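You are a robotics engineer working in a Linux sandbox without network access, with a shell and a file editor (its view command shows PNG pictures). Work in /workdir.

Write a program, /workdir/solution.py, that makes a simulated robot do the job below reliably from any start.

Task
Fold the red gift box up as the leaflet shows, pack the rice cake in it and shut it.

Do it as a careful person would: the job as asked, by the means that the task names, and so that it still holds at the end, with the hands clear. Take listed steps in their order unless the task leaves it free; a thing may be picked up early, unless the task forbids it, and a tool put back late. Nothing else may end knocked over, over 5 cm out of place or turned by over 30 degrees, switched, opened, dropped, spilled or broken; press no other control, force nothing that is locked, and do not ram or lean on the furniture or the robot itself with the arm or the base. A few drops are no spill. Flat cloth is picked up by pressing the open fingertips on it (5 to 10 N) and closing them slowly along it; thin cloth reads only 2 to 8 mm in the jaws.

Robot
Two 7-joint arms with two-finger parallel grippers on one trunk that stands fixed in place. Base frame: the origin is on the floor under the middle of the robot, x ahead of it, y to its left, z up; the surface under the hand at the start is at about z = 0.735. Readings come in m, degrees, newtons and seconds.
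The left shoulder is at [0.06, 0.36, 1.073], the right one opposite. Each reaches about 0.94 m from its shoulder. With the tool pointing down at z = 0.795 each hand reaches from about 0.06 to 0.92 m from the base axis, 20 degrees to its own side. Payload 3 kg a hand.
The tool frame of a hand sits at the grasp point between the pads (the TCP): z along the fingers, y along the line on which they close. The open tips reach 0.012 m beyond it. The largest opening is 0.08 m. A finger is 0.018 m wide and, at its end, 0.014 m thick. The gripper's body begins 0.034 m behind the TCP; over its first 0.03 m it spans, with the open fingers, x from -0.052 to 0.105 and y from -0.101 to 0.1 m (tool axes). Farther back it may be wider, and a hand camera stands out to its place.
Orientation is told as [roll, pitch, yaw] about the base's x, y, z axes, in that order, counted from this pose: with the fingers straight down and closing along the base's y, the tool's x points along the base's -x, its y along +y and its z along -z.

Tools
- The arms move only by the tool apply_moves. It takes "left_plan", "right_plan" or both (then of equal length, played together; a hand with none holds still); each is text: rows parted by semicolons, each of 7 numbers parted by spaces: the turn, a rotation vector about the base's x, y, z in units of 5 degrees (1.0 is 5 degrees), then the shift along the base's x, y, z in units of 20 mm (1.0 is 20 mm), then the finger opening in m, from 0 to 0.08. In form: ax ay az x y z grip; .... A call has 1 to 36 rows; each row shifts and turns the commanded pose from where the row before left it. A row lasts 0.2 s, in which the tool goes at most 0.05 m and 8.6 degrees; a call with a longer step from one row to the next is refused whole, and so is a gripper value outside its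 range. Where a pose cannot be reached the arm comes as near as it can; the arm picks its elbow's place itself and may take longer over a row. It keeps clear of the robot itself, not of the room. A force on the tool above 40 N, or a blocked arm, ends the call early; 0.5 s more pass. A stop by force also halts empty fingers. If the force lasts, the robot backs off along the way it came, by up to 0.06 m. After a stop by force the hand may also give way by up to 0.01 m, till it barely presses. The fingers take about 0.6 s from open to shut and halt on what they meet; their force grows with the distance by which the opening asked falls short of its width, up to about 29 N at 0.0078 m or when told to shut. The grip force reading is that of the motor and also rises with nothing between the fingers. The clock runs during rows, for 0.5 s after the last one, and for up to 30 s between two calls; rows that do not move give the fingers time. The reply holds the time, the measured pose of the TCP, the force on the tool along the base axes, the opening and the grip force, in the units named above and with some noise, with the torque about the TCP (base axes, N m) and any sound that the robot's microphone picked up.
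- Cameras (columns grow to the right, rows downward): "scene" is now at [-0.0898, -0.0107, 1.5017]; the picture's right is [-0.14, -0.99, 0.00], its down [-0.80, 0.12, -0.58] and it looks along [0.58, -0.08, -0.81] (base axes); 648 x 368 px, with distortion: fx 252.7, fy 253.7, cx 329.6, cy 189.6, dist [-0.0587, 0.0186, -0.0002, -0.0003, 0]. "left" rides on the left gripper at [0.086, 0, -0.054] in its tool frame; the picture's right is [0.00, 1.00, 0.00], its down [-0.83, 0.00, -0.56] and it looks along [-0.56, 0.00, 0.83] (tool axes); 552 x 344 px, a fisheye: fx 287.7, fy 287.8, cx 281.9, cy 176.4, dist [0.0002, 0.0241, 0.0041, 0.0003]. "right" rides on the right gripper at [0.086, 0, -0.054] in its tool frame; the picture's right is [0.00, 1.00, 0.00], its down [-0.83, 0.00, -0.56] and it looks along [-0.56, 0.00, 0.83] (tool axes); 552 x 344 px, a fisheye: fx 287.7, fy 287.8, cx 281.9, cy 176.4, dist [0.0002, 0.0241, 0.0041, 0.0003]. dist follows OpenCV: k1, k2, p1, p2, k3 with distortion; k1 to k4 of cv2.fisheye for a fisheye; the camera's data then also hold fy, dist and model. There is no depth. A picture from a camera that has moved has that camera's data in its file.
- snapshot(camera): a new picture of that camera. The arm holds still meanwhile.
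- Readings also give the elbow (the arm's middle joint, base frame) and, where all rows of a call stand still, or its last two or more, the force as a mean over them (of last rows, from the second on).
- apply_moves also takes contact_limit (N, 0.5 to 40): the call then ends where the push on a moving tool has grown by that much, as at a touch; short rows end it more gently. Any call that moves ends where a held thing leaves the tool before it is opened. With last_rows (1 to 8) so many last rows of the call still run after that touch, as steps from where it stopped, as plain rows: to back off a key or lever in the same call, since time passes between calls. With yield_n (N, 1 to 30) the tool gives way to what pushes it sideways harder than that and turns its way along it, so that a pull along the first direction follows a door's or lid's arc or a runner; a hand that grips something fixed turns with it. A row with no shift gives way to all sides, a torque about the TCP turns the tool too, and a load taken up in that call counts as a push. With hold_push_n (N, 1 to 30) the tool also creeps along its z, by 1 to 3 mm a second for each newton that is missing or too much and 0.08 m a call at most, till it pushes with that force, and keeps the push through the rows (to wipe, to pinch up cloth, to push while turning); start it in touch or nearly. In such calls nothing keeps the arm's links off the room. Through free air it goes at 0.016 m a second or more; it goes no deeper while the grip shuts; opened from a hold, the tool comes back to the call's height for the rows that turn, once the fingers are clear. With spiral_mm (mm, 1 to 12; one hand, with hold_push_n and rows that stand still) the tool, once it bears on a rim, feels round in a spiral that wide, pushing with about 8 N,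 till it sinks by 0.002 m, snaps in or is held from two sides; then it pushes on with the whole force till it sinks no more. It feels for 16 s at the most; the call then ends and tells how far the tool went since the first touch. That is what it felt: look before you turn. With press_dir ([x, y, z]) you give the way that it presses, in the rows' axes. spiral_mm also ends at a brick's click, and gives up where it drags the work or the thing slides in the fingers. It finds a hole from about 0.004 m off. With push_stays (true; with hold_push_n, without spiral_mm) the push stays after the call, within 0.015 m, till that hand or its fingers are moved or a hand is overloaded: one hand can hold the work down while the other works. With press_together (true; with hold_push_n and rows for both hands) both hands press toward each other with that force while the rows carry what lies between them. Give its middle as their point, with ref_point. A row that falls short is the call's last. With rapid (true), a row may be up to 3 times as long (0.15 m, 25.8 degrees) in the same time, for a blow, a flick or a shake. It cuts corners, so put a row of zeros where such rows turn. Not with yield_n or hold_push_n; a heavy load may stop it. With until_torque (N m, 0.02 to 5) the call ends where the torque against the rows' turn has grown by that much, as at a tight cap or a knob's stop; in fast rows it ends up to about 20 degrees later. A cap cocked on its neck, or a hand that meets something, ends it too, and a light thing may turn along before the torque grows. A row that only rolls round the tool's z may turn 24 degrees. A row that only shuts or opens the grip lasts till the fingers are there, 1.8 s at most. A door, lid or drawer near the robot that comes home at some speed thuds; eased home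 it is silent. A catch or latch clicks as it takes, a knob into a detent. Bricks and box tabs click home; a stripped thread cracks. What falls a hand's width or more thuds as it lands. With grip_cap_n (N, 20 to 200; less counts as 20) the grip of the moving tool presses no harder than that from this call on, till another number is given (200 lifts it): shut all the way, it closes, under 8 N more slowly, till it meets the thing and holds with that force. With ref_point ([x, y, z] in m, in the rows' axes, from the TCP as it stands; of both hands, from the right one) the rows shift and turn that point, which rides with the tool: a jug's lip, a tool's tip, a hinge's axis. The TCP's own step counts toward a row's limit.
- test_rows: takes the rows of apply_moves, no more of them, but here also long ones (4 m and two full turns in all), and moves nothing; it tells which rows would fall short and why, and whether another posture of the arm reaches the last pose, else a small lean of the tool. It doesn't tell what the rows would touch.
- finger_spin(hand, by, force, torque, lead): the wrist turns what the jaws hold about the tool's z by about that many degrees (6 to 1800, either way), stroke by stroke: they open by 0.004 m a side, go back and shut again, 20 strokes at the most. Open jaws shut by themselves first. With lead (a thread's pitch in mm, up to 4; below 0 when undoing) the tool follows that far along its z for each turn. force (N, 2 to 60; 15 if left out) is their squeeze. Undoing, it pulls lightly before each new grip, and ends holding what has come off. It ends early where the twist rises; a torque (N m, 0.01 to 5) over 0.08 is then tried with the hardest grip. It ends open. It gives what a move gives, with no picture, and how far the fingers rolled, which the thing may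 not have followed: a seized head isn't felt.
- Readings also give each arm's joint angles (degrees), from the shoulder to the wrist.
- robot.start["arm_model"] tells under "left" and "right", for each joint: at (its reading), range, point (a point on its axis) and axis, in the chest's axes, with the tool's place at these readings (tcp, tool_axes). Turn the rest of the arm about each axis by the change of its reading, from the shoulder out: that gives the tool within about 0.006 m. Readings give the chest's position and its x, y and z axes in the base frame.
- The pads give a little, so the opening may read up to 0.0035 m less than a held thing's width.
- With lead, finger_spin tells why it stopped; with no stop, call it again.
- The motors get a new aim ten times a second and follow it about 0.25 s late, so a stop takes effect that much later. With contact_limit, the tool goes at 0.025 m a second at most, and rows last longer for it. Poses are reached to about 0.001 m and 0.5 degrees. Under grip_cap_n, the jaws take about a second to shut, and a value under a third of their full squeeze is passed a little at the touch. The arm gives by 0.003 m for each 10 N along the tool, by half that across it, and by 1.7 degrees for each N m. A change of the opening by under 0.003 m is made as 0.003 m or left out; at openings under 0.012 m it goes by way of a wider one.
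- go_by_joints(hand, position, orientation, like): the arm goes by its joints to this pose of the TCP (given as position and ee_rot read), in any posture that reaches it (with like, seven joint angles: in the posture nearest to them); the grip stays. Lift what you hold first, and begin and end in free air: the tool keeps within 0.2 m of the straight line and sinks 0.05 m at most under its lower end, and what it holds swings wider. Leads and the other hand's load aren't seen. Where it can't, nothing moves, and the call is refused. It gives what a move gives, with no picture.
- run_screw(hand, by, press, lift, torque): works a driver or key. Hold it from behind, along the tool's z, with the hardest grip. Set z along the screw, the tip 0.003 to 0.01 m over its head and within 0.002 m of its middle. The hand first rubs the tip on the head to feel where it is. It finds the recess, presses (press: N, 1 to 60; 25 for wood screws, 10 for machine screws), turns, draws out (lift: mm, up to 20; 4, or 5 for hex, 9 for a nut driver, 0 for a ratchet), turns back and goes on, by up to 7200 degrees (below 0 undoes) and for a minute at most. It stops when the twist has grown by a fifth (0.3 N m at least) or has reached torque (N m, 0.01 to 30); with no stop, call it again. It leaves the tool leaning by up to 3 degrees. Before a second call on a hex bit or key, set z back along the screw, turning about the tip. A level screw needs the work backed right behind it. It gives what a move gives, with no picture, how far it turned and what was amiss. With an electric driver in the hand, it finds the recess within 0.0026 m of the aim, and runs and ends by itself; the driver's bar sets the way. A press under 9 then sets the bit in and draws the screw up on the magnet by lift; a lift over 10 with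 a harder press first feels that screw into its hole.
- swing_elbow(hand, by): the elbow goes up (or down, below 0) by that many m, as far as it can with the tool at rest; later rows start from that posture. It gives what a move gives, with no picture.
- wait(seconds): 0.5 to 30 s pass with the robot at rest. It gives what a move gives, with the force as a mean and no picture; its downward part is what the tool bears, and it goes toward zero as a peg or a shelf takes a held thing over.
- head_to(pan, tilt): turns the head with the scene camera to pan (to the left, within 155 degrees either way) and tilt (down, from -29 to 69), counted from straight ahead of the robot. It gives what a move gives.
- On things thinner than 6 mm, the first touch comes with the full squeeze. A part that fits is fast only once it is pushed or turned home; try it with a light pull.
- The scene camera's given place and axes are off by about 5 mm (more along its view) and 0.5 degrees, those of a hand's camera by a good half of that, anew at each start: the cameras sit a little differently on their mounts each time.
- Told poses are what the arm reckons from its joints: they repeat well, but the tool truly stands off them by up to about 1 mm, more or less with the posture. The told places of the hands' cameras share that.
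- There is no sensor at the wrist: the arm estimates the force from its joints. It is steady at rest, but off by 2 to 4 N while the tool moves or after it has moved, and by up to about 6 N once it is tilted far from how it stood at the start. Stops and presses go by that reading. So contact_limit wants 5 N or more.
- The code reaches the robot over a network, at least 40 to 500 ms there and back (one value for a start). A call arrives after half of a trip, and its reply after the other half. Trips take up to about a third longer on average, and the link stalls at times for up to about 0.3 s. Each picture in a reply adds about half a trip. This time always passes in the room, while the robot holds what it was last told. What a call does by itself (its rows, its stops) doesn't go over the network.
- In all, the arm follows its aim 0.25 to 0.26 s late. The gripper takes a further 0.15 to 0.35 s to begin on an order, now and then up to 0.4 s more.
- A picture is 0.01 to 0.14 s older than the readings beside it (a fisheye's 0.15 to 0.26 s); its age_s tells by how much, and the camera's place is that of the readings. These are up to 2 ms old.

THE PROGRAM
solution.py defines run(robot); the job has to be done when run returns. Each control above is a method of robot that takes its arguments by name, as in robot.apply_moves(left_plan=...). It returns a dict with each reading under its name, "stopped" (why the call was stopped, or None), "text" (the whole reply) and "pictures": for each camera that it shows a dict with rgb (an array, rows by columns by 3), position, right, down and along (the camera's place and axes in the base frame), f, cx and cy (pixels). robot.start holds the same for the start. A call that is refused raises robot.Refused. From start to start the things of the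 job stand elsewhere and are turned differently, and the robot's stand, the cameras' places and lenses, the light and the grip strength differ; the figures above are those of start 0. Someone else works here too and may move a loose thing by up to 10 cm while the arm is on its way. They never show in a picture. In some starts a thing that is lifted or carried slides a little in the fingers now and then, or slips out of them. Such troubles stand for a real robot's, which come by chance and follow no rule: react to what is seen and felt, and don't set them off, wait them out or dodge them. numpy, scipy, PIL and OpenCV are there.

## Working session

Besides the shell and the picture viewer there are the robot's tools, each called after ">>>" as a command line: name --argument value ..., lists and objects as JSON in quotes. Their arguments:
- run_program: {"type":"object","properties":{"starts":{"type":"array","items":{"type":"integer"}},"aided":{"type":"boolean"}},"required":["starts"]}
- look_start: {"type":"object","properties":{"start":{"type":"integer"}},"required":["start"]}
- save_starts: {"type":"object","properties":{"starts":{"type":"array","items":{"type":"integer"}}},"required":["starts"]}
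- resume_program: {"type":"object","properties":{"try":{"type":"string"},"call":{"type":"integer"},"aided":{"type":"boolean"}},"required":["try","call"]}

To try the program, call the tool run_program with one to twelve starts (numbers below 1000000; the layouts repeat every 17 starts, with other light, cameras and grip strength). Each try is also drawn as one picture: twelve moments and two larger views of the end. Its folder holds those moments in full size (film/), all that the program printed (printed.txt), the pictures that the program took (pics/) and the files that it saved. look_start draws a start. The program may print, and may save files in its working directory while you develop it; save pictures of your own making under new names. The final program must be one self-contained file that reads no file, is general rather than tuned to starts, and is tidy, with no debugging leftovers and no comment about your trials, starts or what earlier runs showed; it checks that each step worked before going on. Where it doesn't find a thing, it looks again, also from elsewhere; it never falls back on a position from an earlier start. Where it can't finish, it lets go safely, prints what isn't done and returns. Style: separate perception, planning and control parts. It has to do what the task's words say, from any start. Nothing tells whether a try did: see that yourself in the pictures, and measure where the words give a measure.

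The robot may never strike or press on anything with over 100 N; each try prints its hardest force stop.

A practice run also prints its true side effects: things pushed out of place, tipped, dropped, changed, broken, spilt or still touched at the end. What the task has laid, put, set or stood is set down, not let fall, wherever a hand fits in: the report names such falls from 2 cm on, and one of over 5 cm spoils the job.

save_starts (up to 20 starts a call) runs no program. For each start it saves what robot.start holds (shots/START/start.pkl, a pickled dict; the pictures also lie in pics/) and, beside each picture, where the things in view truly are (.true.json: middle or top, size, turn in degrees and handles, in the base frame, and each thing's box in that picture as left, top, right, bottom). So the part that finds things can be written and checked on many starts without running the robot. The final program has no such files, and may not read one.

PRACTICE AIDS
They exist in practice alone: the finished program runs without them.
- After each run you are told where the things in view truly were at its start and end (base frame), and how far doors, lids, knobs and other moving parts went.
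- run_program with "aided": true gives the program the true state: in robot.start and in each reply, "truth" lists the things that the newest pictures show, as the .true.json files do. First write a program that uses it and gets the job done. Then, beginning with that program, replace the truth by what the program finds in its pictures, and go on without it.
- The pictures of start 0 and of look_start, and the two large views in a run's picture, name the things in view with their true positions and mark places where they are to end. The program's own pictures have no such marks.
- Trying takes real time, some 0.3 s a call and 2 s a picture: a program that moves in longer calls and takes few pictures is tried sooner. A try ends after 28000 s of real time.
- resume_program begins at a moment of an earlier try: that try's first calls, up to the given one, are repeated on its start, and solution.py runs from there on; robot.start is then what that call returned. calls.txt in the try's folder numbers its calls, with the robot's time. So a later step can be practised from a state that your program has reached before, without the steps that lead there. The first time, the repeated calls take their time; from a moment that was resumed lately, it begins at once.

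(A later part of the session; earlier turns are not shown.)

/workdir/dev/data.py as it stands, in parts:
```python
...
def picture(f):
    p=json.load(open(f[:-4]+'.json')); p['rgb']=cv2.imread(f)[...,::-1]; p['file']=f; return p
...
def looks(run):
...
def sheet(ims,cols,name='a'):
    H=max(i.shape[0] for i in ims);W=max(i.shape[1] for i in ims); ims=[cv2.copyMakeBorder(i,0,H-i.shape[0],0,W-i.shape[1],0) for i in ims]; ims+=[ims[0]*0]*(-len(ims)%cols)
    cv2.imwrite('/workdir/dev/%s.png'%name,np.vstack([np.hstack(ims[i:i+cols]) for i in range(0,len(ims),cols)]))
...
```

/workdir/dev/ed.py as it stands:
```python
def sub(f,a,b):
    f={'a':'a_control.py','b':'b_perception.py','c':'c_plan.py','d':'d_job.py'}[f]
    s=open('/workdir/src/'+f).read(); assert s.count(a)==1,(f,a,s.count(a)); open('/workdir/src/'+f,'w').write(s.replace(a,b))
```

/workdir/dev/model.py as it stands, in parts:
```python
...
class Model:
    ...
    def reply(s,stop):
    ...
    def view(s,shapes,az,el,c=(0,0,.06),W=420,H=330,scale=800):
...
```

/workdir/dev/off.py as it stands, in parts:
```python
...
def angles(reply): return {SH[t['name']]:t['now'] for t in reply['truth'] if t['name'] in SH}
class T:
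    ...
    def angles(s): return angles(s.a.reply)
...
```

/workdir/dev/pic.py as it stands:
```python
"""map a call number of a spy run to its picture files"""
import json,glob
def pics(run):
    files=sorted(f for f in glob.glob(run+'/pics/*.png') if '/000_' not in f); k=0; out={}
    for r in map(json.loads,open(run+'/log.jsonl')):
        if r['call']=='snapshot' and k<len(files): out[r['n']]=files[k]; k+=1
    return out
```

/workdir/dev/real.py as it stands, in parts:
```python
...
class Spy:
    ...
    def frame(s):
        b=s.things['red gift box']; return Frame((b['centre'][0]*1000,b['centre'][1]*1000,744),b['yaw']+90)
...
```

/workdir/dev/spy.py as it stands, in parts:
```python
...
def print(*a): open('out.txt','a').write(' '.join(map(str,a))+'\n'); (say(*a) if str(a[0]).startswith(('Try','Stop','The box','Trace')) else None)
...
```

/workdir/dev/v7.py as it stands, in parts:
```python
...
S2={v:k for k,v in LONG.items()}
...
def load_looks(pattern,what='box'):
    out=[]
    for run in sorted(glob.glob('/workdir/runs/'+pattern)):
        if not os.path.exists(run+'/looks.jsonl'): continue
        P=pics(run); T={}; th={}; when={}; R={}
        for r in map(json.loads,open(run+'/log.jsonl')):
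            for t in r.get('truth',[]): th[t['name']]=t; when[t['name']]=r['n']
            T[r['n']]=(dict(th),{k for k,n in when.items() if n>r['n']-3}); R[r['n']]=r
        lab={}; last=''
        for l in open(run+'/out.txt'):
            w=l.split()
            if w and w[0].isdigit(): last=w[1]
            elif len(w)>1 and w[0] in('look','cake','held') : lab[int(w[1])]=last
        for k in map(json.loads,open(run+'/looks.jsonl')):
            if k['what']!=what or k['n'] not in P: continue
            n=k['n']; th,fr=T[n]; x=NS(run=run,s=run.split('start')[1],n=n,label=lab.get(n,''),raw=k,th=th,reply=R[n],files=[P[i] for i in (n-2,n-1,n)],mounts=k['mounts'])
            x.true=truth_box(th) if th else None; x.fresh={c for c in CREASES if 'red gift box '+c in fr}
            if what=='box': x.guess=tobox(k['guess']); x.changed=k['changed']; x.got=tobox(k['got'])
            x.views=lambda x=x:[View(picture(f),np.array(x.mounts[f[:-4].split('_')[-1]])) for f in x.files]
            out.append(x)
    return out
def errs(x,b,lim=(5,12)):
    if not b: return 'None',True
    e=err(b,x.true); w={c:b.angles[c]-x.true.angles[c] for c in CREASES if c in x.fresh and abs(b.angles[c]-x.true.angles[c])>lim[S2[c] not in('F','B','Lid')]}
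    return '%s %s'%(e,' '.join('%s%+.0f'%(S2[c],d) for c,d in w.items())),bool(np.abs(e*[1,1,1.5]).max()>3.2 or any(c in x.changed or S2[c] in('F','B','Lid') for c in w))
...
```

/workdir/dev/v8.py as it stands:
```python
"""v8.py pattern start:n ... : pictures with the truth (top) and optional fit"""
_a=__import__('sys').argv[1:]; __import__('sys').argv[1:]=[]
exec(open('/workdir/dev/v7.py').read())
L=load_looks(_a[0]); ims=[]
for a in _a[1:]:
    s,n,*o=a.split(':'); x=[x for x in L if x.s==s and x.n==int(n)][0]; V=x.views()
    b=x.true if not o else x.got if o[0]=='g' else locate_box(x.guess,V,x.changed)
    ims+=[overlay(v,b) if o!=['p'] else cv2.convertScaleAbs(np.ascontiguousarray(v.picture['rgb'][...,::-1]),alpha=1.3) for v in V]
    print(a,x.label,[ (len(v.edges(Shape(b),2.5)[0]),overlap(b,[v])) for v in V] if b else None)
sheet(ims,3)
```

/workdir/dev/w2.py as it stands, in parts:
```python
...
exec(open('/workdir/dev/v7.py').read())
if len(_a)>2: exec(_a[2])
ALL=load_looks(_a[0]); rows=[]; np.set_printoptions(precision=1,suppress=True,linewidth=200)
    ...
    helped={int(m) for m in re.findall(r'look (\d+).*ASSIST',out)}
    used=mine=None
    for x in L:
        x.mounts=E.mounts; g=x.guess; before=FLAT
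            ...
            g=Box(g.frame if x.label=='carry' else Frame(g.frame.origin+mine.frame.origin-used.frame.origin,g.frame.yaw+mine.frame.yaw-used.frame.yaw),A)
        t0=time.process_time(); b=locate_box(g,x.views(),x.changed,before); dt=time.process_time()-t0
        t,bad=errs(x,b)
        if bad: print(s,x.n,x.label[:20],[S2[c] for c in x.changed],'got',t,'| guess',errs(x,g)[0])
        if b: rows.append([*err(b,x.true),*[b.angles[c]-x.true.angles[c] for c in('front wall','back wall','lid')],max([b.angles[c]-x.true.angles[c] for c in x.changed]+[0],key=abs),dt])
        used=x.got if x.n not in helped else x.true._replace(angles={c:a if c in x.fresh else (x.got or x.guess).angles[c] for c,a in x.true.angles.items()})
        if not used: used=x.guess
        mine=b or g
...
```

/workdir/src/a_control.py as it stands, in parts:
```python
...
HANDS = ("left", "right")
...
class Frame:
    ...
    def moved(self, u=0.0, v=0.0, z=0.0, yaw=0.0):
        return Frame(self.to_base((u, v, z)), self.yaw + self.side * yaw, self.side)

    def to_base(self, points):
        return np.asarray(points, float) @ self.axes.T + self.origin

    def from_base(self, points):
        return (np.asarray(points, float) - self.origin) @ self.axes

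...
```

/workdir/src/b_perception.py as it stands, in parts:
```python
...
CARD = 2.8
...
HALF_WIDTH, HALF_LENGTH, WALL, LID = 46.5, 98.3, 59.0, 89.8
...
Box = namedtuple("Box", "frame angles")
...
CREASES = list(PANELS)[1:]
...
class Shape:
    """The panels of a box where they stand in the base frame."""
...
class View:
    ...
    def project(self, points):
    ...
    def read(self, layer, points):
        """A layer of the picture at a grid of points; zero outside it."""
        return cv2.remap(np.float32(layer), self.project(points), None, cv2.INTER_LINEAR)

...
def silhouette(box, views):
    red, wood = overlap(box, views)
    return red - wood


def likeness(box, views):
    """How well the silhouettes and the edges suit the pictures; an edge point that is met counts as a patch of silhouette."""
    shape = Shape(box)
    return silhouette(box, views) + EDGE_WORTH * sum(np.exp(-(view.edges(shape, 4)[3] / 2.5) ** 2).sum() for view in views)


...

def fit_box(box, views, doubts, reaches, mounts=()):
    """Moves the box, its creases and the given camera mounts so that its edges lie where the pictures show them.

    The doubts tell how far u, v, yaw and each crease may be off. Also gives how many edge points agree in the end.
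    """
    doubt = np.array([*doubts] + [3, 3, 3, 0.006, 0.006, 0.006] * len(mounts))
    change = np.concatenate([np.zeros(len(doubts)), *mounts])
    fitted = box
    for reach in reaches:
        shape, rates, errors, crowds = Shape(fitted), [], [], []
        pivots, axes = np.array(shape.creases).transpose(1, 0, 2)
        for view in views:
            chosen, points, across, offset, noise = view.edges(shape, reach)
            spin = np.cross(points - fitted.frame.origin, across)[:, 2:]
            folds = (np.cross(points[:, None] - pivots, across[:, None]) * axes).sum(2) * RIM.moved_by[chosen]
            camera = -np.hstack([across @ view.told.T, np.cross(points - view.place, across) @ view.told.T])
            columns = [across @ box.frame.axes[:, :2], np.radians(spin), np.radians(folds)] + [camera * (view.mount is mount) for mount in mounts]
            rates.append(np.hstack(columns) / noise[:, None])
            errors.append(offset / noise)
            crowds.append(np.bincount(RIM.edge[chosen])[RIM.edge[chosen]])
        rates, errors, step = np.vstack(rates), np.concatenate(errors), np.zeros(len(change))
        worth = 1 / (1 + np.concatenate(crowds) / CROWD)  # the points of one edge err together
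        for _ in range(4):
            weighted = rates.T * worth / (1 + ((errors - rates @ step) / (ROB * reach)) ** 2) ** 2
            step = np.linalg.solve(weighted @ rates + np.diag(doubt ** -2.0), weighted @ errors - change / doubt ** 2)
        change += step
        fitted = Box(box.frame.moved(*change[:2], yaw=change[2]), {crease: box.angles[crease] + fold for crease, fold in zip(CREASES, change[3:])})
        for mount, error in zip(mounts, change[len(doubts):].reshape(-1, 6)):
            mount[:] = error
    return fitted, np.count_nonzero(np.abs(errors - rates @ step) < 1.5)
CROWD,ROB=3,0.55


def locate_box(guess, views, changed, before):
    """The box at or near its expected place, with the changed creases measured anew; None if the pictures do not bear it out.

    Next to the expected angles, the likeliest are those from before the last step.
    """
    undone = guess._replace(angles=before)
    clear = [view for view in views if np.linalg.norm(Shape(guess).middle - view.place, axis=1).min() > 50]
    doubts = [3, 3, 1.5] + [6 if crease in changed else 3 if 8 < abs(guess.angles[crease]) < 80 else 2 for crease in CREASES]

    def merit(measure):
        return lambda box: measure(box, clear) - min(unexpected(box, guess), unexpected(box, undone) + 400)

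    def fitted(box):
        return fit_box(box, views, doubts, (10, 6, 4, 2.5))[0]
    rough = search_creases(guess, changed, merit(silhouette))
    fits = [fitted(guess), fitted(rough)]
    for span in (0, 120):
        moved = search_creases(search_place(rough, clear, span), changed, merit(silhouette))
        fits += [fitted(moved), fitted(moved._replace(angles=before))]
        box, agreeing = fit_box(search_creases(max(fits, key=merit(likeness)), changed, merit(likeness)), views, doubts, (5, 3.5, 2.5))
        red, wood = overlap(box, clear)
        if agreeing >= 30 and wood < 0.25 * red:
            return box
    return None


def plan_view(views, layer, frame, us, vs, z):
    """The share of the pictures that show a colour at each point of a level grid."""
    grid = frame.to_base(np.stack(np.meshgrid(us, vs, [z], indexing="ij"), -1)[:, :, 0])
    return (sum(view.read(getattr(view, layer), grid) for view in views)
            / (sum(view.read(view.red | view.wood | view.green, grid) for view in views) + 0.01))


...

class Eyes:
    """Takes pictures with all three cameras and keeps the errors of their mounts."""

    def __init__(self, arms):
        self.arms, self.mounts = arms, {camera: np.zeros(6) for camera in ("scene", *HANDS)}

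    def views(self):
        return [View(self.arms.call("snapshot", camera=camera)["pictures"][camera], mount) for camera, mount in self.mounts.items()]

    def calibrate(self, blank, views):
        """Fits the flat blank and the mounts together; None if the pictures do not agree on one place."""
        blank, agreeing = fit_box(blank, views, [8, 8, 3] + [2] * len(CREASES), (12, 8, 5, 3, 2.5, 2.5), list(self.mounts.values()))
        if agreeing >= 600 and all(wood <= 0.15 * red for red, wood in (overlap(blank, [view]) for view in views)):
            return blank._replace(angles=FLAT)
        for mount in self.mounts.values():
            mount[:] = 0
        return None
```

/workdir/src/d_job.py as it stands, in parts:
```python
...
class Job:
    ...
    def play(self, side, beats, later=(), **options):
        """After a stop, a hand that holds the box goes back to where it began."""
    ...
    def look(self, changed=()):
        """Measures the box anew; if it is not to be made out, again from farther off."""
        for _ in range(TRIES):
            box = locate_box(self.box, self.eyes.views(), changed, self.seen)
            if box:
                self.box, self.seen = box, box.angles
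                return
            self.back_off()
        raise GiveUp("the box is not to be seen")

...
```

```bash
cd /workdir; export OMP_NUM_THREADS=1 OPENBLAS_NUM_THREADS=1; grep -n "CROWD" src/b_perception.py; cat > dev/w3.py <<'E'
import sys; _a=sys.argv[1:]; sys.argv[1:]=[]
exec(open('/workdir/dev/v7.py').read())
L=load_looks('036*')
for i,x in enumerate(L):
    if x.label!='park~': continue
    V=x.views(); t=x.true; D=[3,3,1.5]+[6 if c in('lid','tuck flap') else 2 for c in CREASES]
    print(x.s,x.n,'true lid %.0f tuck %.0f; before %.0f %.0f'%(t.angles['lid'],t.angles['tuck flap'],L[i-1].true.angles['lid'],L[i-1].true.angles['tuck flap']),end=' | ')
    for lid,tuck in((91,88),(46,48),(41,63),(32,63)):
        b=fit_box(t._replace(angles={**t.angles,'lid':lid,'tuck flap':tuck}),V,D,(10,6,4,2.5))[0]
        print('%d: %.0f/%.0f s%.0f e%.0f'%(lid,b.angles['lid'],b.angles['tuck flap'],silhouette(b,V),likeness(b,V)-silhouette(b,V)),end=' | ')
    print()
E
python3 dev/w3.py; python3 dev/v8.py '036*' 14:40:f 2:44:f 0:50
```

```text
292:        worth = 1 / (1 + np.concatenate(crowds) / CROWD)  # the points of one edge err together
301:CROWD,ROB=3,0.55
10 217 true lid 46 tuck 46; before 31 60 | 91: 91/88 s15593 e6020 | 46: 45/46 s16461 e5659 | 41: 44/50 s16460 e5548 | 32: 42/59 s16127 e6132 | 
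10 225 true lid 92 tuck 88; before 46 46 | 91: 92/88 s16543 e8403 | 46: 51/53 s15261 e5623 | 41: 44/75 s15294 e5970 | 32: 37/64 s14197 e5310 | 
11 213 true lid 91 tuck 88; before 32 64 | 91: 90/82 s17257 e9042 | 46: 55/50 s15568 e7231 | 41: 43/64 s15750 e6263 | 32: 35/63 s14666 e6002 | 
12 205 true lid 46 tuck 49; before 32 63 | 91: 91/88 s15900 e6721 | 46: 45/49 s16850 e5350 | 41: 44/50 s16875 e5179 | 32: 43/57 s16491 e5722 | 
12 213 true lid 90 tuck 90; before 46 49 | 91: 90/83 s15948 e8984 | 46: 48/50 s15108 e4895 | 41: 45/65 s15049 e5604 | 32: 34/63 s13337 e4906 | 
13 214 true lid 91 tuck 88; before 33 62 | 91: 90/82 s17189 e8854 | 46: 42/48 s15439 e5911 | 41: 42/65 s15353 e5974 | 32: 36/63 s14382 e5711 | 
2 200 true lid 91 tuck 88; before 32 64 | 91: 91/88 s15397 e7719 | 46: 52/49 s14122 e5780 | 41: 43/65 s14064 e5588 | 32: 42/65 s14091 e5439 | 
4 200 true lid 91 tuck 88; before 33 62 | 91: 87/88 s18171 e9195 | 46: 44/48 s16373 e4656 | 41: 42/63 s16360 e5437 | 32: 35/63 s15230 e4973 | 
6 206 true lid 92 tuck 88; before 32 64 | 91: 92/88 s17039 e8169 | 46: 55/49 s15410 e6746 | 41: 43/64 s15196 e5572 | 32: 38/63 s14664 e4869 | 
9 202 true lid 91 tuck 88; before 32 64 | 91: 87/88 s17071 e8540 | 46: 55/48 s15669 e7238 | 41: 42/64 s15550 e6233 | 32: 34/51 s14458 e5983 | Traceback (most recent call last):
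  File "/workdir/dev/v8.py", line 7, in <module>
    b=x.true if not o else x.got if o[0]=='g' else locate_box(x.guess,V,x.changed)
                                                   ~~~~~~~~~~^^^^^^^^^^^^^^^^^^^^^
TypeError: locate_box() missing 1 required positional argument: 'before'
```

View /workdir/dev/a.png

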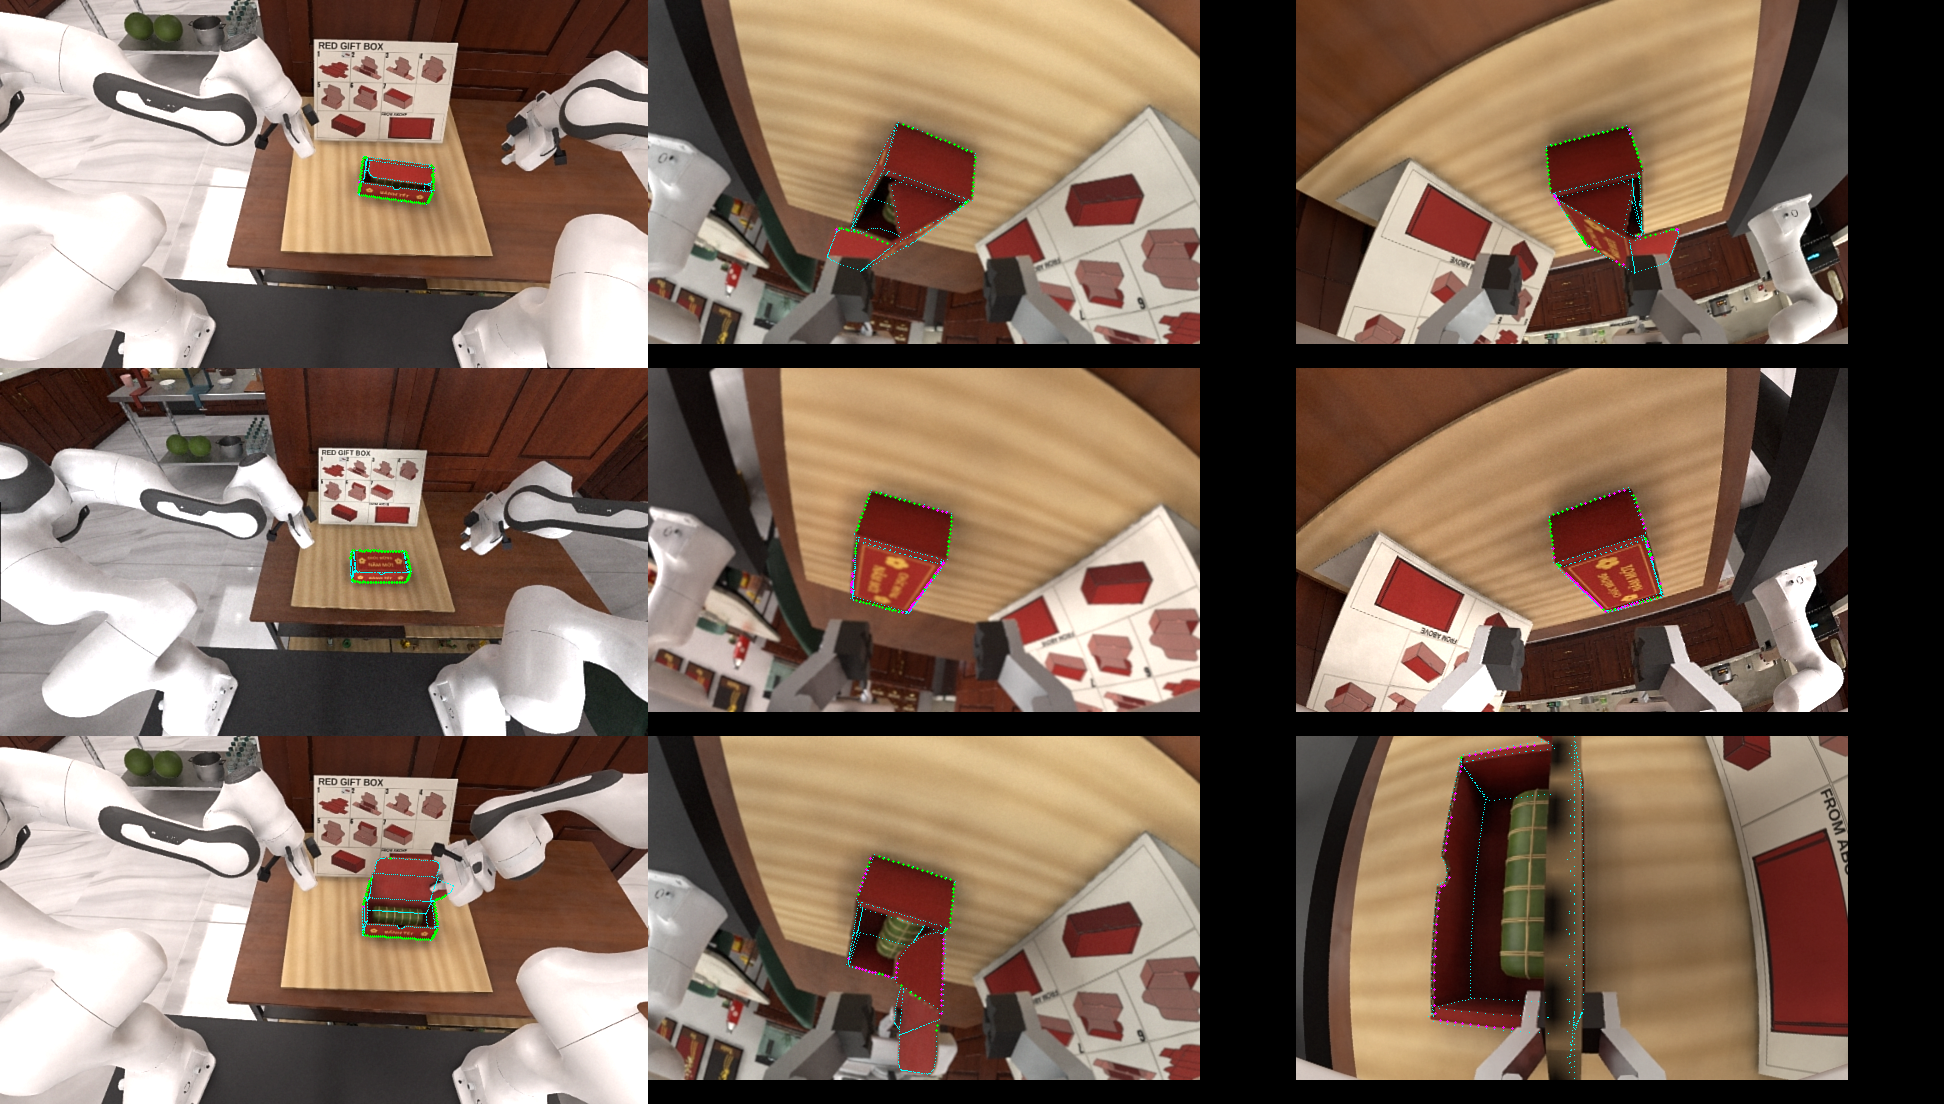

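```bash
cd /workdir; export OMP_NUM_THREADS=1 OPENBLAS_NUM_THREADS=1; sed -i 's/locate_box(x.guess,V,x.changed)/locate_box(x.guess,V,x.changed,x.guess.angles)/' dev/v8.py; cat > dev/w3.py <<'E'
import sys; _a=sys.argv[1:]; sys.argv[1:]=[]
exec(open('/workdir/dev/v7.py').read())
L=load_looks('036*'); ims=[]
for i,x in enumerate(L):
    if x.label!='park~' and not(x.label.startswith('take_wings') and x.s in('2','4')): continue
    V=x.views(); t=x.true
    g=t.frame.to_base(np.stack(np.meshgrid(np.arange(-38,20,2.),np.arange(-76,77,2.),[61.],indexing='ij'),-1)[:,:,0])
    print(x.s,x.n,'lid %.0f'%t.angles['lid'],' | '.join('wood %.2f red %.2f green %.2f'%tuple(v.read(l,g).mean() for l in(v.wood,v.red,v.green)) for v in V))
    p=V[0].project(t.frame.origin+(0,0,40)).astype(int); ims.append(cv2.resize(np.ascontiguousarray(V[0].picture['rgb'][p[1]-40:p[1]+30,p[0]-50:p[0]+50,::-1]),None,fx=3,fy=3))
sheet(ims,4,'b')
E
python3 dev/w3.py; python3 dev/v8.py '036*' 14:40:f 2:44:f 0:50
```

```text
10 217 lid 46 wood 0.19 red 0.78 green 0.02 | wood 0.11 red 0.72 green 0.04 | wood 0.05 red 0.87 green 0.00
10 225 lid 92 wood 0.34 red 0.66 green 0.00 | wood 0.44 red 0.56 green 0.00 | wood 0.42 red 0.58 green 0.00
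11 213 lid 91 wood 0.28 red 0.72 green 0.00 | wood 0.41 red 0.59 green 0.00 | wood 0.39 red 0.61 green 0.00
12 205 lid 46 wood 0.16 red 0.77 green 0.00 | wood 0.04 red 0.75 green 0.02 | wood 0.03 red 0.87 green 0.00
12 213 lid 90 wood 0.34 red 0.66 green 0.00 | wood 0.41 red 0.59 green 0.00 | wood 0.38 red 0.62 green 0.00
13 214 lid 91 wood 0.30 red 0.70 green 0.00 | wood 0.35 red 0.65 green 0.00 | wood 0.35 red 0.65 green 0.00
2 191 lid 32 wood 0.25 red 0.43 green 0.32 | wood 0.05 red 0.73 green 0.01 | wood 0.06 red 0.71 green 0.01
2 200 lid 91 wood 0.36 red 0.64 green 0.00 | wood 0.45 red 0.55 green 0.00 | wood 0.44 red 0.56 green 0.00
4 191 lid 33 wood 0.54 red 0.40 green 0.05 | wood 0.05 red 0.73 green 0.01 | wood 0.04 red 0.78 green 0.01
4 200 lid 91 wood 0.21 red 0.79 green 0.00 | wood 0.41 red 0.59 green 0.00 | wood 0.39 red 0.61 green 0.00
6 206 lid 92 wood 0.30 red 0.70 green 0.00 | wood 0.36 red 0.64 green 0.00 | wood 0.37 red 0.63 green 0.00
9 202 lid 91 wood 0.32 red 0.68 green 0.00 | wood 0.42 red 0.58 green 0.00 | wood 0.37 red 0.63 green 0.00
14:40:f carry [(89, array([29226.,   577.])), (14, array([12953.,   244.])), (43, array([36997.,   323.]))]
2:44:f carry [(90, array([31841.,   773.])), (15, array([12956.,   371.])), (51, array([35646.,   304.]))]
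0:50 draw_back [(60, array([17229.,  5122.])), (12, array([9700., 2587.])), (41, array([27486.,   287.]))]
```

View /workdir/dev/a.png

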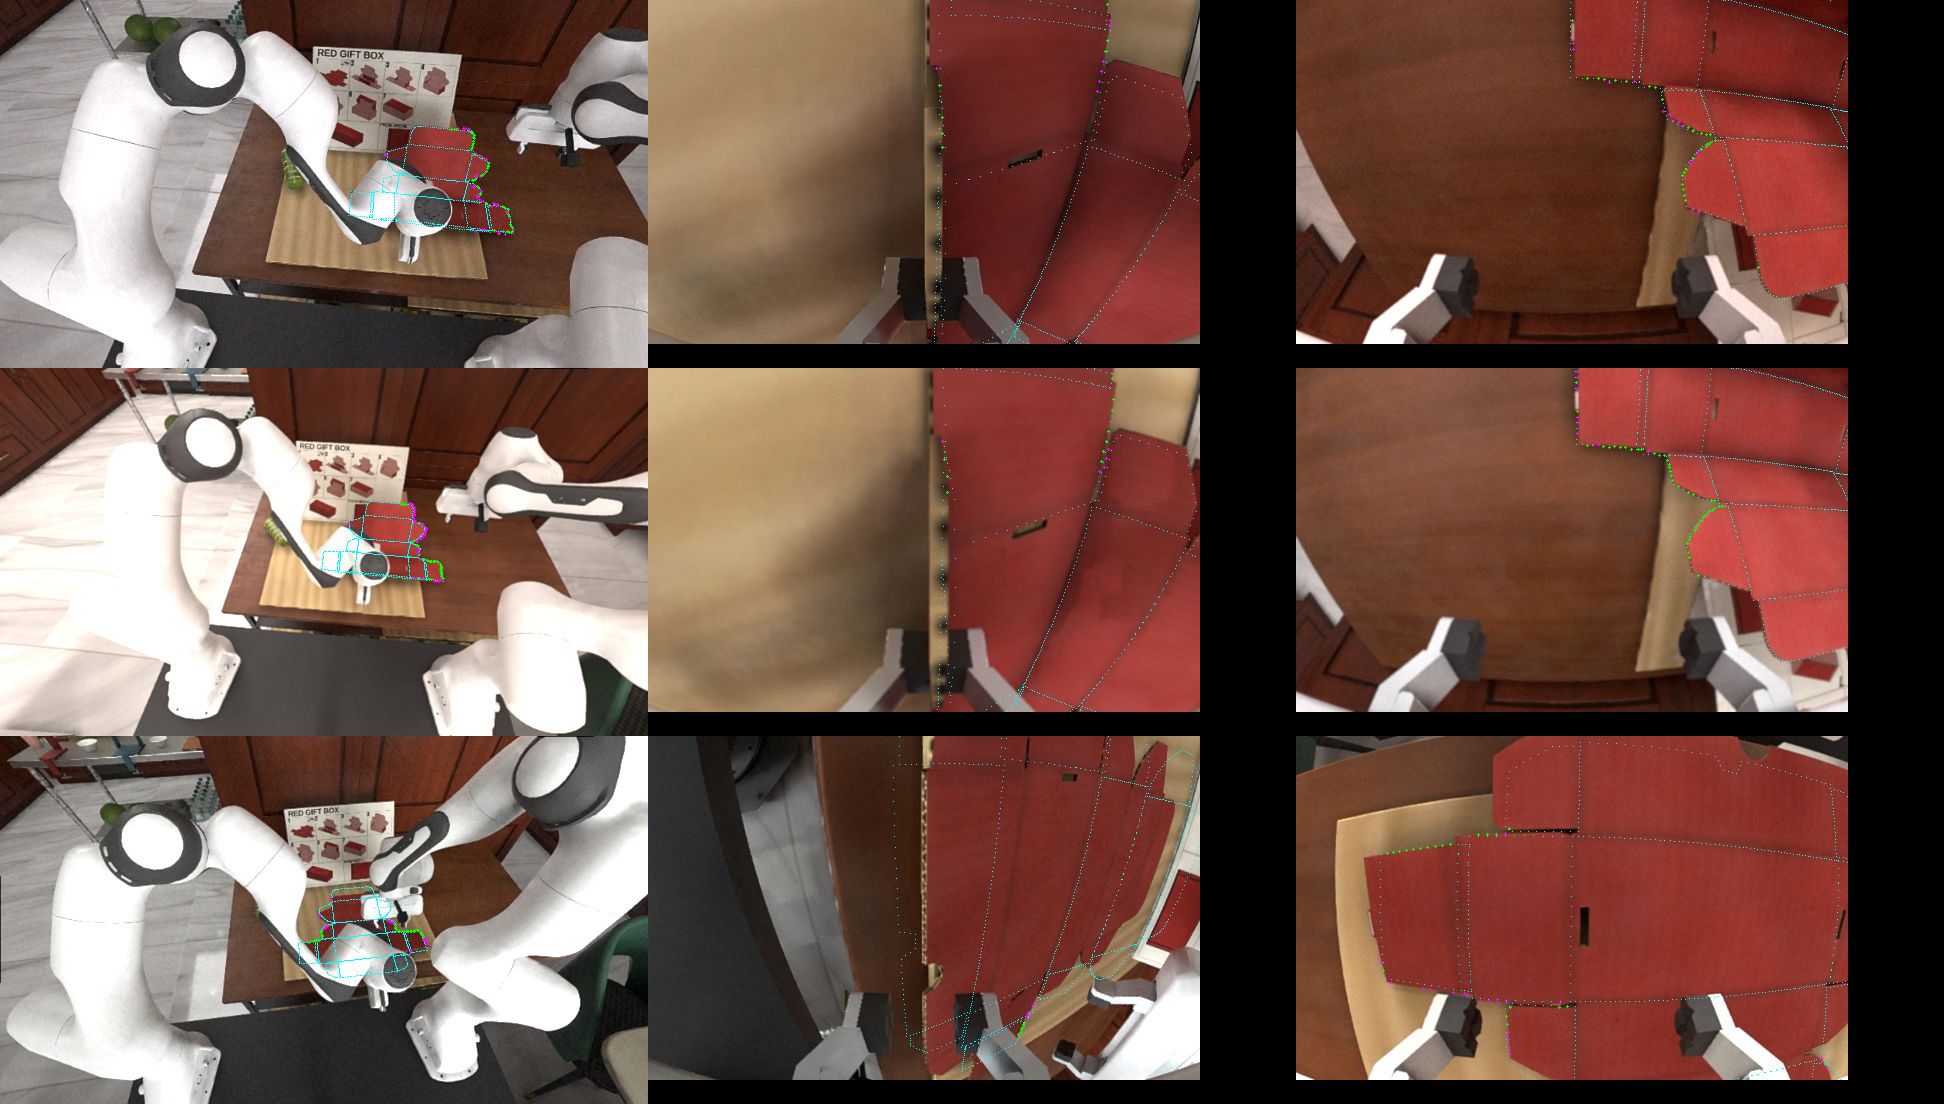

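View /workdir/dev/b.png

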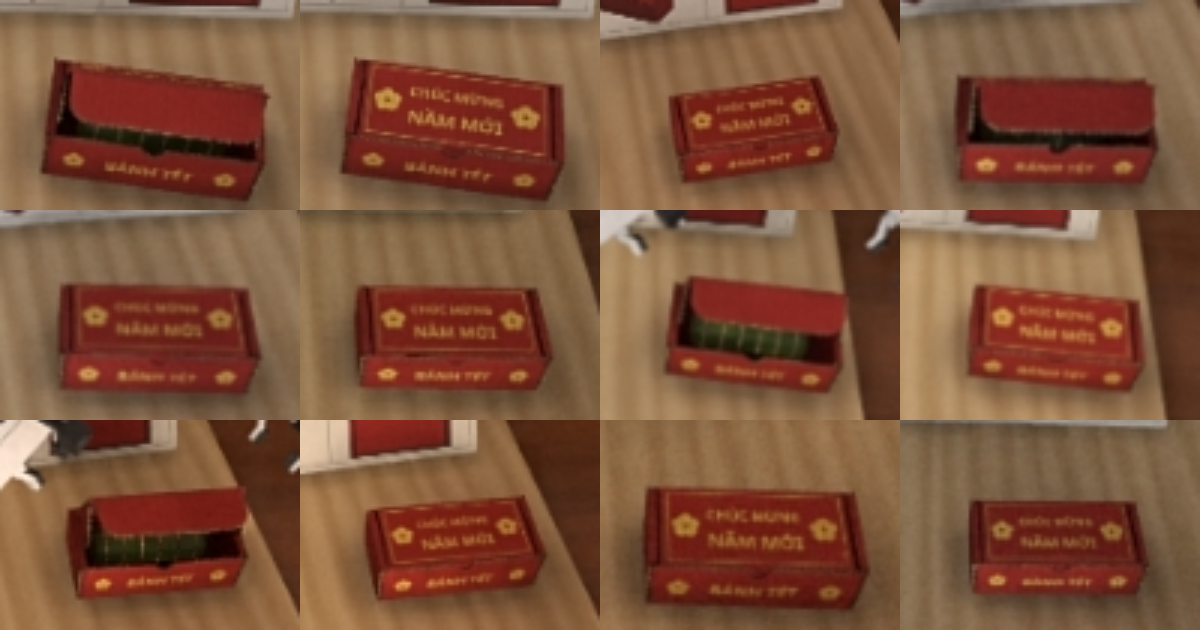

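```bash
cd /workdir; export OMP_NUM_THREADS=1 OPENBLAS_NUM_THREADS=1; cat > /tmp/e.py <<'E'
exec(open('/workdir/dev/ed.py').read())
sub('b','''def fit_box(box, views, doubts, reaches, mounts=()):
    """Moves the box, its creases and the given camera mounts so that its edges lie where the pictures show them.

    The doubts tell how far u, v, yaw and each crease may be off. Also gives how many edge points agree in the end.
    """
    doubt = np.array([*doubts] + [3, 3, 3, 0.006, 0.006, 0.006] * len(mounts))
    change = np.concatenate([np.zeros(len(doubts)), *mounts])
    fitted = box
    for reach in reaches:
        shape, rates, errors, crowds = Shape(fitted), [], [], []''','''def fit_box(box, guess, doubts, views, reaches, mounts=()):
    """Moves the box, its creases and the given camera mounts so that its edges lie where the pictures show them.

    The doubts tell how far u, v, yaw and each crease usually are from the guess. Also gives how many edge points agree in the end.
    """
    doubt = np.array([*doubts] + [3, 3, 3, 0.006, 0.006, 0.006] * len(mounts))
    change = np.concatenate([guess.frame.from_base(box.frame.origin)[:2], [box.frame.yaw - guess.frame.yaw],
                             [box.angles[crease] - guess.angles[crease] for crease in CREASES], *mounts])
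    for reach in reaches:
        shape, rates, errors, crowds = Shape(box), [], [], []''')
sub('b','np.cross(points - fitted.frame.origin, across)','np.cross(points - box.frame.origin, across)')
sub('b','columns = [across @ box.frame.axes[:, :2]','columns = [across @ guess.frame.axes[:, :2]')
sub('b','''            step = np.linalg.solve(weighted @ rates + np.diag(doubt ** -2.0), weighted @ errors - change / doubt ** 2)
        change += step
        fitted = Box(box.frame.moved(*change[:2], yaw=change[2]), {crease: box.angles[crease] + fold for crease, fold in zip(CREASES, change[3:])})
''','''            trust = 1 / (doubt ** 2 + (change + step) ** 2 / NU)
            step = np.linalg.solve(weighted @ rates + np.diag(trust), weighted @ errors - trust * change)
        change += step
        box = Box(guess.frame.moved(*change[:2], yaw=change[2]), {crease: guess.angles[crease] + fold for crease, fold in zip(CREASES, change[3:])})
''')
sub('b','''    return fitted, np.count_nonzero(np.abs(errors - rates @ step) < 1.5)
CROWD,ROB=3,0.55''','''    return box, np.count_nonzero(np.abs(errors - rates @ step) < 1.5)
CROWD,ROB,NU=3,0.55,10''')
sub('b','''def locate_box(guess, views, changed, before):
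    """The box at or near its expected place, with the changed creases measured anew; None if the pictures do not bear it out.

    Next to the expected angles, the likeliest are those from before the last step.
    """
    undone = guess._replace(angles=before)
''','''def locate_box(guess, views, changed, before, play):
    """The box at or near its expected place, with the changed creases measured anew; None if the pictures do not bear it out.

    Next to the expected angles, the likeliest are those from before the last step. The place is usually right within the play.
    """
    undone = guess._replace(angles={**guess.angles, **{crease: before[crease] for crease in changed}})
''')
sub('b','doubts = [3, 3, 1.5] + [6','doubts = [play, play, play / 2] + [6')
sub('b','return fit_box(box, views, doubts, (10, 6, 4, 2.5))[0]','return fit_box(box, guess, doubts, views, (10, 6, 4, 2.5))[0]')
sub('b','fitted(moved._replace(angles=before))','fitted(moved._replace(angles=undone.angles))')
sub('b','merit(likeness)), views, doubts, (5, 3.5, 2.5))','merit(likeness)), guess, doubts, views, (5, 3.5, 2.5))')
sub('b','fit_box(blank, views, [8, 8, 3] + [2] * len(CREASES), (12','fit_box(blank, blank, [8, 8, 3] + [2] * len(CREASES), views, (12')
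sub('b','''class Eyes:''','''def lid_is_down(box, views):
    """Whether the gold print on the lid shows in the box's mouth."""
    mouth = level_grid(box.frame, np.arange(-38, 20, 2), np.arange(-76, 77, 2), WALL + CARD)
    return np.median([view.read(view.wood, mouth).mean() for view in views]) > 0.22


class Eyes:''')
sub('b','''def plan_view(views, layer, frame, us, vs, z):
    """The share of the pictures that show a colour at each point of a level grid."""
    grid = frame.to_base(np.stack(np.meshgrid(us, vs, [z], indexing="ij"), -1)[:, :, 0])
''','''def level_grid(frame, us, vs, z):
    return frame.to_base(np.stack(np.meshgrid(us, vs, [z], indexing="ij"), -1)[:, :, 0])


def plan_view(views, layer, frame, us, vs, z):
    """The share of the pictures that show a colour at each point of a level grid."""
    grid = level_grid(frame, us, vs, z)
''')
sub('d','locate_box(self.box, self.eyes.views(), changed, self.seen)','locate_box(self.box, self.eyes.views(), changed, self.seen, 1.2 if any(map(self.arms.pinches, HANDS)) else 3)')
E
python3 /tmp/e.py
python3 - <<'E'
s=open('/workdir/dev/w2.py').read()
s=s.replace("x.changed,before); dt","x.changed,before,HELD if any(1.5<x.reply[h+'_finger_gap']*1000<13 and x.reply[h+'_grip_force']>8 for h in HANDS) else 3); dt").replace("if len(_a)>2","HELD=1.2\nif len(_a)>2")
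s=s.replace("        t,bad=errs(x,b)\n","        t,bad=errs(x,b)\n        if x.label=='park~' and b and lid_is_down(b,x.views())!=(x.true.angles['lid']>80): print('SHUT WRONG',s,x.n)\n        if x.label=='park~' and x.true.angles['lid']<80 or x.label=='draw_back' and s in('0','7','15'): used=mine=x.true; continue\n")
s=s.replace("if not used: used=x.guess","if not used: used=x.guess").replace("    used=mine=None\n","    used=mine=None; print(s,'cal',err(blank,looks(run)[0][2]),end=' ')\n")
open('/workdir/dev/w2.py','w').write(s)
E
sed -i 's/x.changed,x.guess.angles)/x.changed,x.guess.angles,3)/' dev/v8.py
python3 dev/w2.py '036*' 2,4,6,9,10,0 > dev/o1.txt 2>&1 & python3 dev/w2.py '036*' 11,12,13,14,7,15 > dev/o2.txt 2>&1; wait; cat dev/o1.txt dev/o2.txt
```

```text
2 cal [ 0.5 -0.2  0.1] Traceback (most recent call last):
  File "/workdir/dev/w2.py", line 18, in <module>
    t0=time.process_time(); b=locate_box(g,x.views(),x.changed,before,HELD if any(1.5<x.reply[h+'_finger_gap']*1000<13 and x.reply[h+'_grip_force']>8 for h in HANDS) else 3); dt=time.process_time()-t0
                                                                              ~~~^^^^^^^^^^^^^^^^^^^^^^^^^^^^^^^^^^^^^^^^^^^^^^^^^^^^^^^^^^^^^^^^^^^^^^^^^^^^^^^^^^^^
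  File "/workdir/dev/w2.py", line 18, in <genexpr>
    t0=time.process_time(); b=locate_box(g,x.views(),x.changed,before,HELD if any(1.5<x.reply[h+'_finger_gap']*1000<13 and x.reply[h+'_grip_force']>8 for h in HANDS) else 3); dt=time.process_time()-t0
                                                                                      ~~~~~~~^^^^^^^^^^^^^^^^^
KeyError: 'left_finger_gap'
11 cal [ 0.1  0.2 -0.2] Traceback (most recent call last):
  File "/workdir/dev/w2.py", line 18, in <module>
    t0=time.process_time(); b=locate_box(g,x.views(),x.changed,before,HELD if any(1.5<x.reply[h+'_finger_gap']*1000<13 and x.reply[h+'_grip_force']>8 for h in HANDS) else 3); dt=time.process_time()-t0
                                                                              ~~~^^^^^^^^^^^^^^^^^^^^^^^^^^^^^^^^^^^^^^^^^^^^^^^^^^^^^^^^^^^^^^^^^^^^^^^^^^^^^^^^^^^^
  File "/workdir/dev/w2.py", line 18, in <genexpr>
    t0=time.process_time(); b=locate_box(g,x.views(),x.changed,before,HELD if any(1.5<x.reply[h+'_finger_gap']*1000<13 and x.reply[h+'_grip_force']>8 for h in HANDS) else 3); dt=time.process_time()-t0
                                                                                      ~~~~~~~^^^^^^^^^^^^^^^^^
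KeyError: 'left_finger_gap'
```

```bash
cd /workdir; export OMP_NUM_THREADS=1 OPENBLAS_NUM_THREADS=1; sed -i "s/R\[r\['n'\]\]=r$/R[r['n']]={**R.get(r['n']-1,{}),**r}/" dev/v7.py
python3 dev/w2.py '036*' 2,4,6,9,10,0 > dev/o1.txt 2>&1 & python3 dev/w2.py '036*' 11,12,13,14,7,15 > dev/o2.txt 2>&1; wait; cat dev/o1.txt dev/o2.txt
```

```text
2 cal [ 0.5 -0.2  0.1] 4 cal [ 1.  -1.2 -0.5] 6 cal [ 0.1  1.1 -0.7] 6 187 fold_wing ['rw'] got [-1.9 -0.5  0.2] Lid+5 | guess [ 0.1 -0.5  0.4] Lid+8
9 cal [ 0.3 -0.9  0. ] 9 183 fold_wing ['rw'] got [-0.4 -0.6 -0.1] Lid+5 | guess [-0.5 -1.  -0.2] Lid+9
10 cal [ 0.1 -1.   0.7] 0 cal [-0.3 -0.2  0.3] 146 mean [ 0.5 -0.4  0.1  0.8 -0.   0.9  0.6  0.9] rms [1.  0.9 0.4 1.4 1.1 1.7 1.5 1. ] max [2.9 2.7 1.6 4.5 4.6 5.4 5.  2.6]
11 cal [ 0.1  0.2 -0.2] 12 cal [ 0.4 -1.2 -0.1] 13 cal [0.6 1.5 0.9] 13 45 fold_ear ['rbe'] got [3.5 2.7 0.2]  | guess [ 1.5 -0.3  0.9] B+9
14 cal [-0.7 -1.3 -0.1] 14 40 carry [] got [ 2.5 -3.8  0.2]  | guess [ 1. -1.  0.] 
14 87 park ['B', 'F', 'ro'] got [-0.9 -3.4 -0.2]  | guess [ 0.6 -1.5  1.6] 
7 cal [-0.4 -1.4 -0.1] 15 cal [-0.1 -0.4 -0.1] 116 mean [0.7 0.  0.3 0.7 0.1 0.4 0.7 0.8] rms [1.1 1.3 0.5 1.6 1.3 1.4 1.9 0.8] max [ 3.5  3.8  1.8  3.8  4.8  4.1 10.9  2.1]
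```

```bash
cd /workdir; export OMP_NUM_THREADS=1 OPENBLAS_NUM_THREADS=1; cat > dev/w4.py <<'E'
"""wrong guesses: w4.py starts mode"""
import sys; _a=sys.argv[1:]; sys.argv[1:]=[]
exec(open('/workdir/dev/v7.py').read())
if len(_a)>2: exec(_a[2])
ALL=load_looks('036*'); rng=np.random.default_rng(1); np.set_printoptions(precision=0,suppress=True,linewidth=200); k=nb=0
for s in _a[0].split(','):
    L=[x for x in ALL if x.s==s]
    for p,x in zip(L,L[1:]):
        if x.label in('park~','draw_back'): continue
        g=x.guess; before=p.true.angles
        if _a[1]=='fold':
            if not x.changed: continue
            g=g._replace(angles={**g.angles,**{c:x.true.angles[c]+(35 if x.true.angles[c]<80 else 0) for c in x.changed}}); before=x.true.angles
        else:
            a=rng.uniform(0,7); d=float(_a[1]); g=g._replace(frame=g.frame.moved(d*np.cos(a),d*np.sin(a),yaw=rng.normal(0,d/5)))
        held=any(1.5<x.reply[h+'_finger_gap']*1000<13 and x.reply[h+'_grip_force']>8 for h in HANDS)
        b=locate_box(g,x.views(),x.changed,before,1.2 if held else 3); t,bad=errs(x,b); k+=1
        if bad: nb+=1; print(s,x.n,x.label[:20],[S2[c] for c in x.changed],'held'*held,'got',t,'| guess',errs(x,g)[0])
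print(nb,'of',k)
E
python3 dev/w4.py 2,9,12,13 fold > dev/o1.txt 2>&1 & python3 dev/w4.py 4,11 10 > dev/o2.txt 2>&1; wait; cat dev/o1.txt dev/o2.txt
```

```text
2 30 fold_front_wall ['F']  got [ 0. -0.  0.] F+37 | guess [-2. -2.  1.] F+35
2 48 fold_ear ['rbe'] held got [0. 1. 0.] rbe+35 | guess [0. 0. 0.] B+7 rbe+35
2 52 fold_ear ['rfe'] held got [0. 1. 0.] rfe+35 | guess [0. 1. 0.] rfe+35
2 66 fold_ear~ ['lfe'] held got [-1. -1. -0.] B+6 lfe+35 | guess [ 0.  0. -0.] lfe+35
2 70 fold_ear~ ['lbe'] held got [ 0. -1.  0.] lbe+35 | guess [0. 0. 0.] lbe+35
2 124 fold_wing~ ['lw'] held got [1. 1. 0.] lw+37 | guess [ 1. -1.  0.] lw+35
9 28 fold_front_wall ['F']  got [ 1. -1. -0.] F+40 | guess [-1. -1.  1.] F+35
9 50 fold_ear ['rfe'] held got [0. 1. 0.] rfe+35 | guess [ 1.  2. -0.] rfe+35
9 64 fold_ear~ ['lfe'] held got [-1. -0.  0.] lfe+35 | guess [-0.  0.  0.] lfe+35
9 125 fold_wing~ ['lw'] held got [ 1. -0.  0.] lw+39 | guess [ 0. -1. -0.] lw+35
12 49 fold_ear ['rfe'] held got [ 1. -0.  0.] rfe+35 | guess [1. 1. 0.] rfe+35
12 63 fold_ear~ ['lfe'] held got [-0. -0.  0.] lfe+35 | guess [ 0. -0. -0.] F+6 lfe+35
12 67 fold_ear~ ['lbe'] held got [ 0.  0. -0.] lbe+35 | guess [0. 1. 0.] lbe+35
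12 96 leave_side ['ro', 'rt', 'ri']  got [-0. -1. -0.] rt-27 ri+28 | guess [-2. -1. -1.] rt+35 ri+35
12 131 fold_wing~ ['lw'] held got [ 1. -0.  1.] lw+35 | guess [ 1. -1.  0.] lw+35
13 28 fold_front_wall ['F']  got [1. 2. 0.] F+40 | guess [-1.  2.  1.] F+35
13 49 fold_ear ['rfe'] held got [2. 1. 0.] rfe+41 | guess [3. 2. 0.] rfe+35
13 63 fold_ear~ ['lfe'] held got [0. 3. 0.] lfe+35 | guess [1. 4. 0.] F+6 lfe+35
13 104 set_gap~ ['lo']  got [2. 3. 1.]  | guess [2. 4. 0.] lo+35
13 126 fold_wing~ ['lw'] held got [1. 2. 1.] lw+37 | guess [ 2. -0. -0.] lw+35
20 of 86
11 194 fold_wing ['rw'] held got [-1. -1.  1.] Lid+6 T+19 | guess [ -3. -10.   2.] Lid+8 T+19
1 of 54
```

```bash
cd /workdir; export OMP_NUM_THREADS=1 OPENBLAS_NUM_THREADS=1; python3 - <<'E'
s=open('/workdir/dev/w4.py').read()
s=s.replace("g=g._replace(angles={**g.angles,**{c:x.true.angles[c]+(35 if x.true.angles[c]<80 else 0) for c in x.changed}}); before=x.true.angles","g=p.true._replace(angles={**p.true.angles,**{c:g.angles[c] for c in x.changed}}); p.changed=x.changed; p.label=x.label; x=p")
open('/workdir/dev/w4.py','w').write(s)
E
python3 dev/w4.py 2,9 fold > dev/o1.txt 2>&1 & python3 dev/w4.py 4,11 fold > dev/o2.txt 2>&1; wait; cat dev/o1.txt dev/o2.txt
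```

```text
2 66 fold_ear~ ['lbe'] held got [-1. -1. -0.] lbe+70 | guess [0. 0. 0.] lbe+70
2 175 fold_wing ['rw'] held got [ 1. -0. -0.] rw+14 | guess [0. 0. 0.] rw+74
9 64 fold_ear~ ['lbe'] held got [-1.  0.  1.] lbe+37 | guess [0. 0. 0.] lbe+70
9 125 push_lid_back~ ['Lid'] held got [ 1. -0.  0.] Lid-53 | guess [0. 0. 0.] Lid-53
9 166 fold_tuck ['T'] held got None | guess [0. 0. 0.] T+68
5 of 42
4 62 fold_ear~ ['lfe'] held got [ 1.  0. -0.] lfe+64 | guess [0. 0. 0.] lfe+70
4 67 fold_ear~ ['lbe'] held got [ 1. -0. -0.] lbe+44 | guess [0. 0. 0.] lbe+70
4 176 fold_wing ['rw'] held got [ 1. -1.  0.] rw+14 | guess [0. 0. 0.] rw+74
11 64 fold_ear~ ['lbe'] held got [-0. -0. -0.] lbe+33 | guess [0. 0. 0.] lbe+70
11 123 push_lid_back~ ['Lid'] held got [-0.  1.  0.] Lid-51 | guess [0. 0. 0.] Lid-52
11 164 fold_tuck ['T'] held got None | guess [0. 0. 0.] T+67
6 of 42
```

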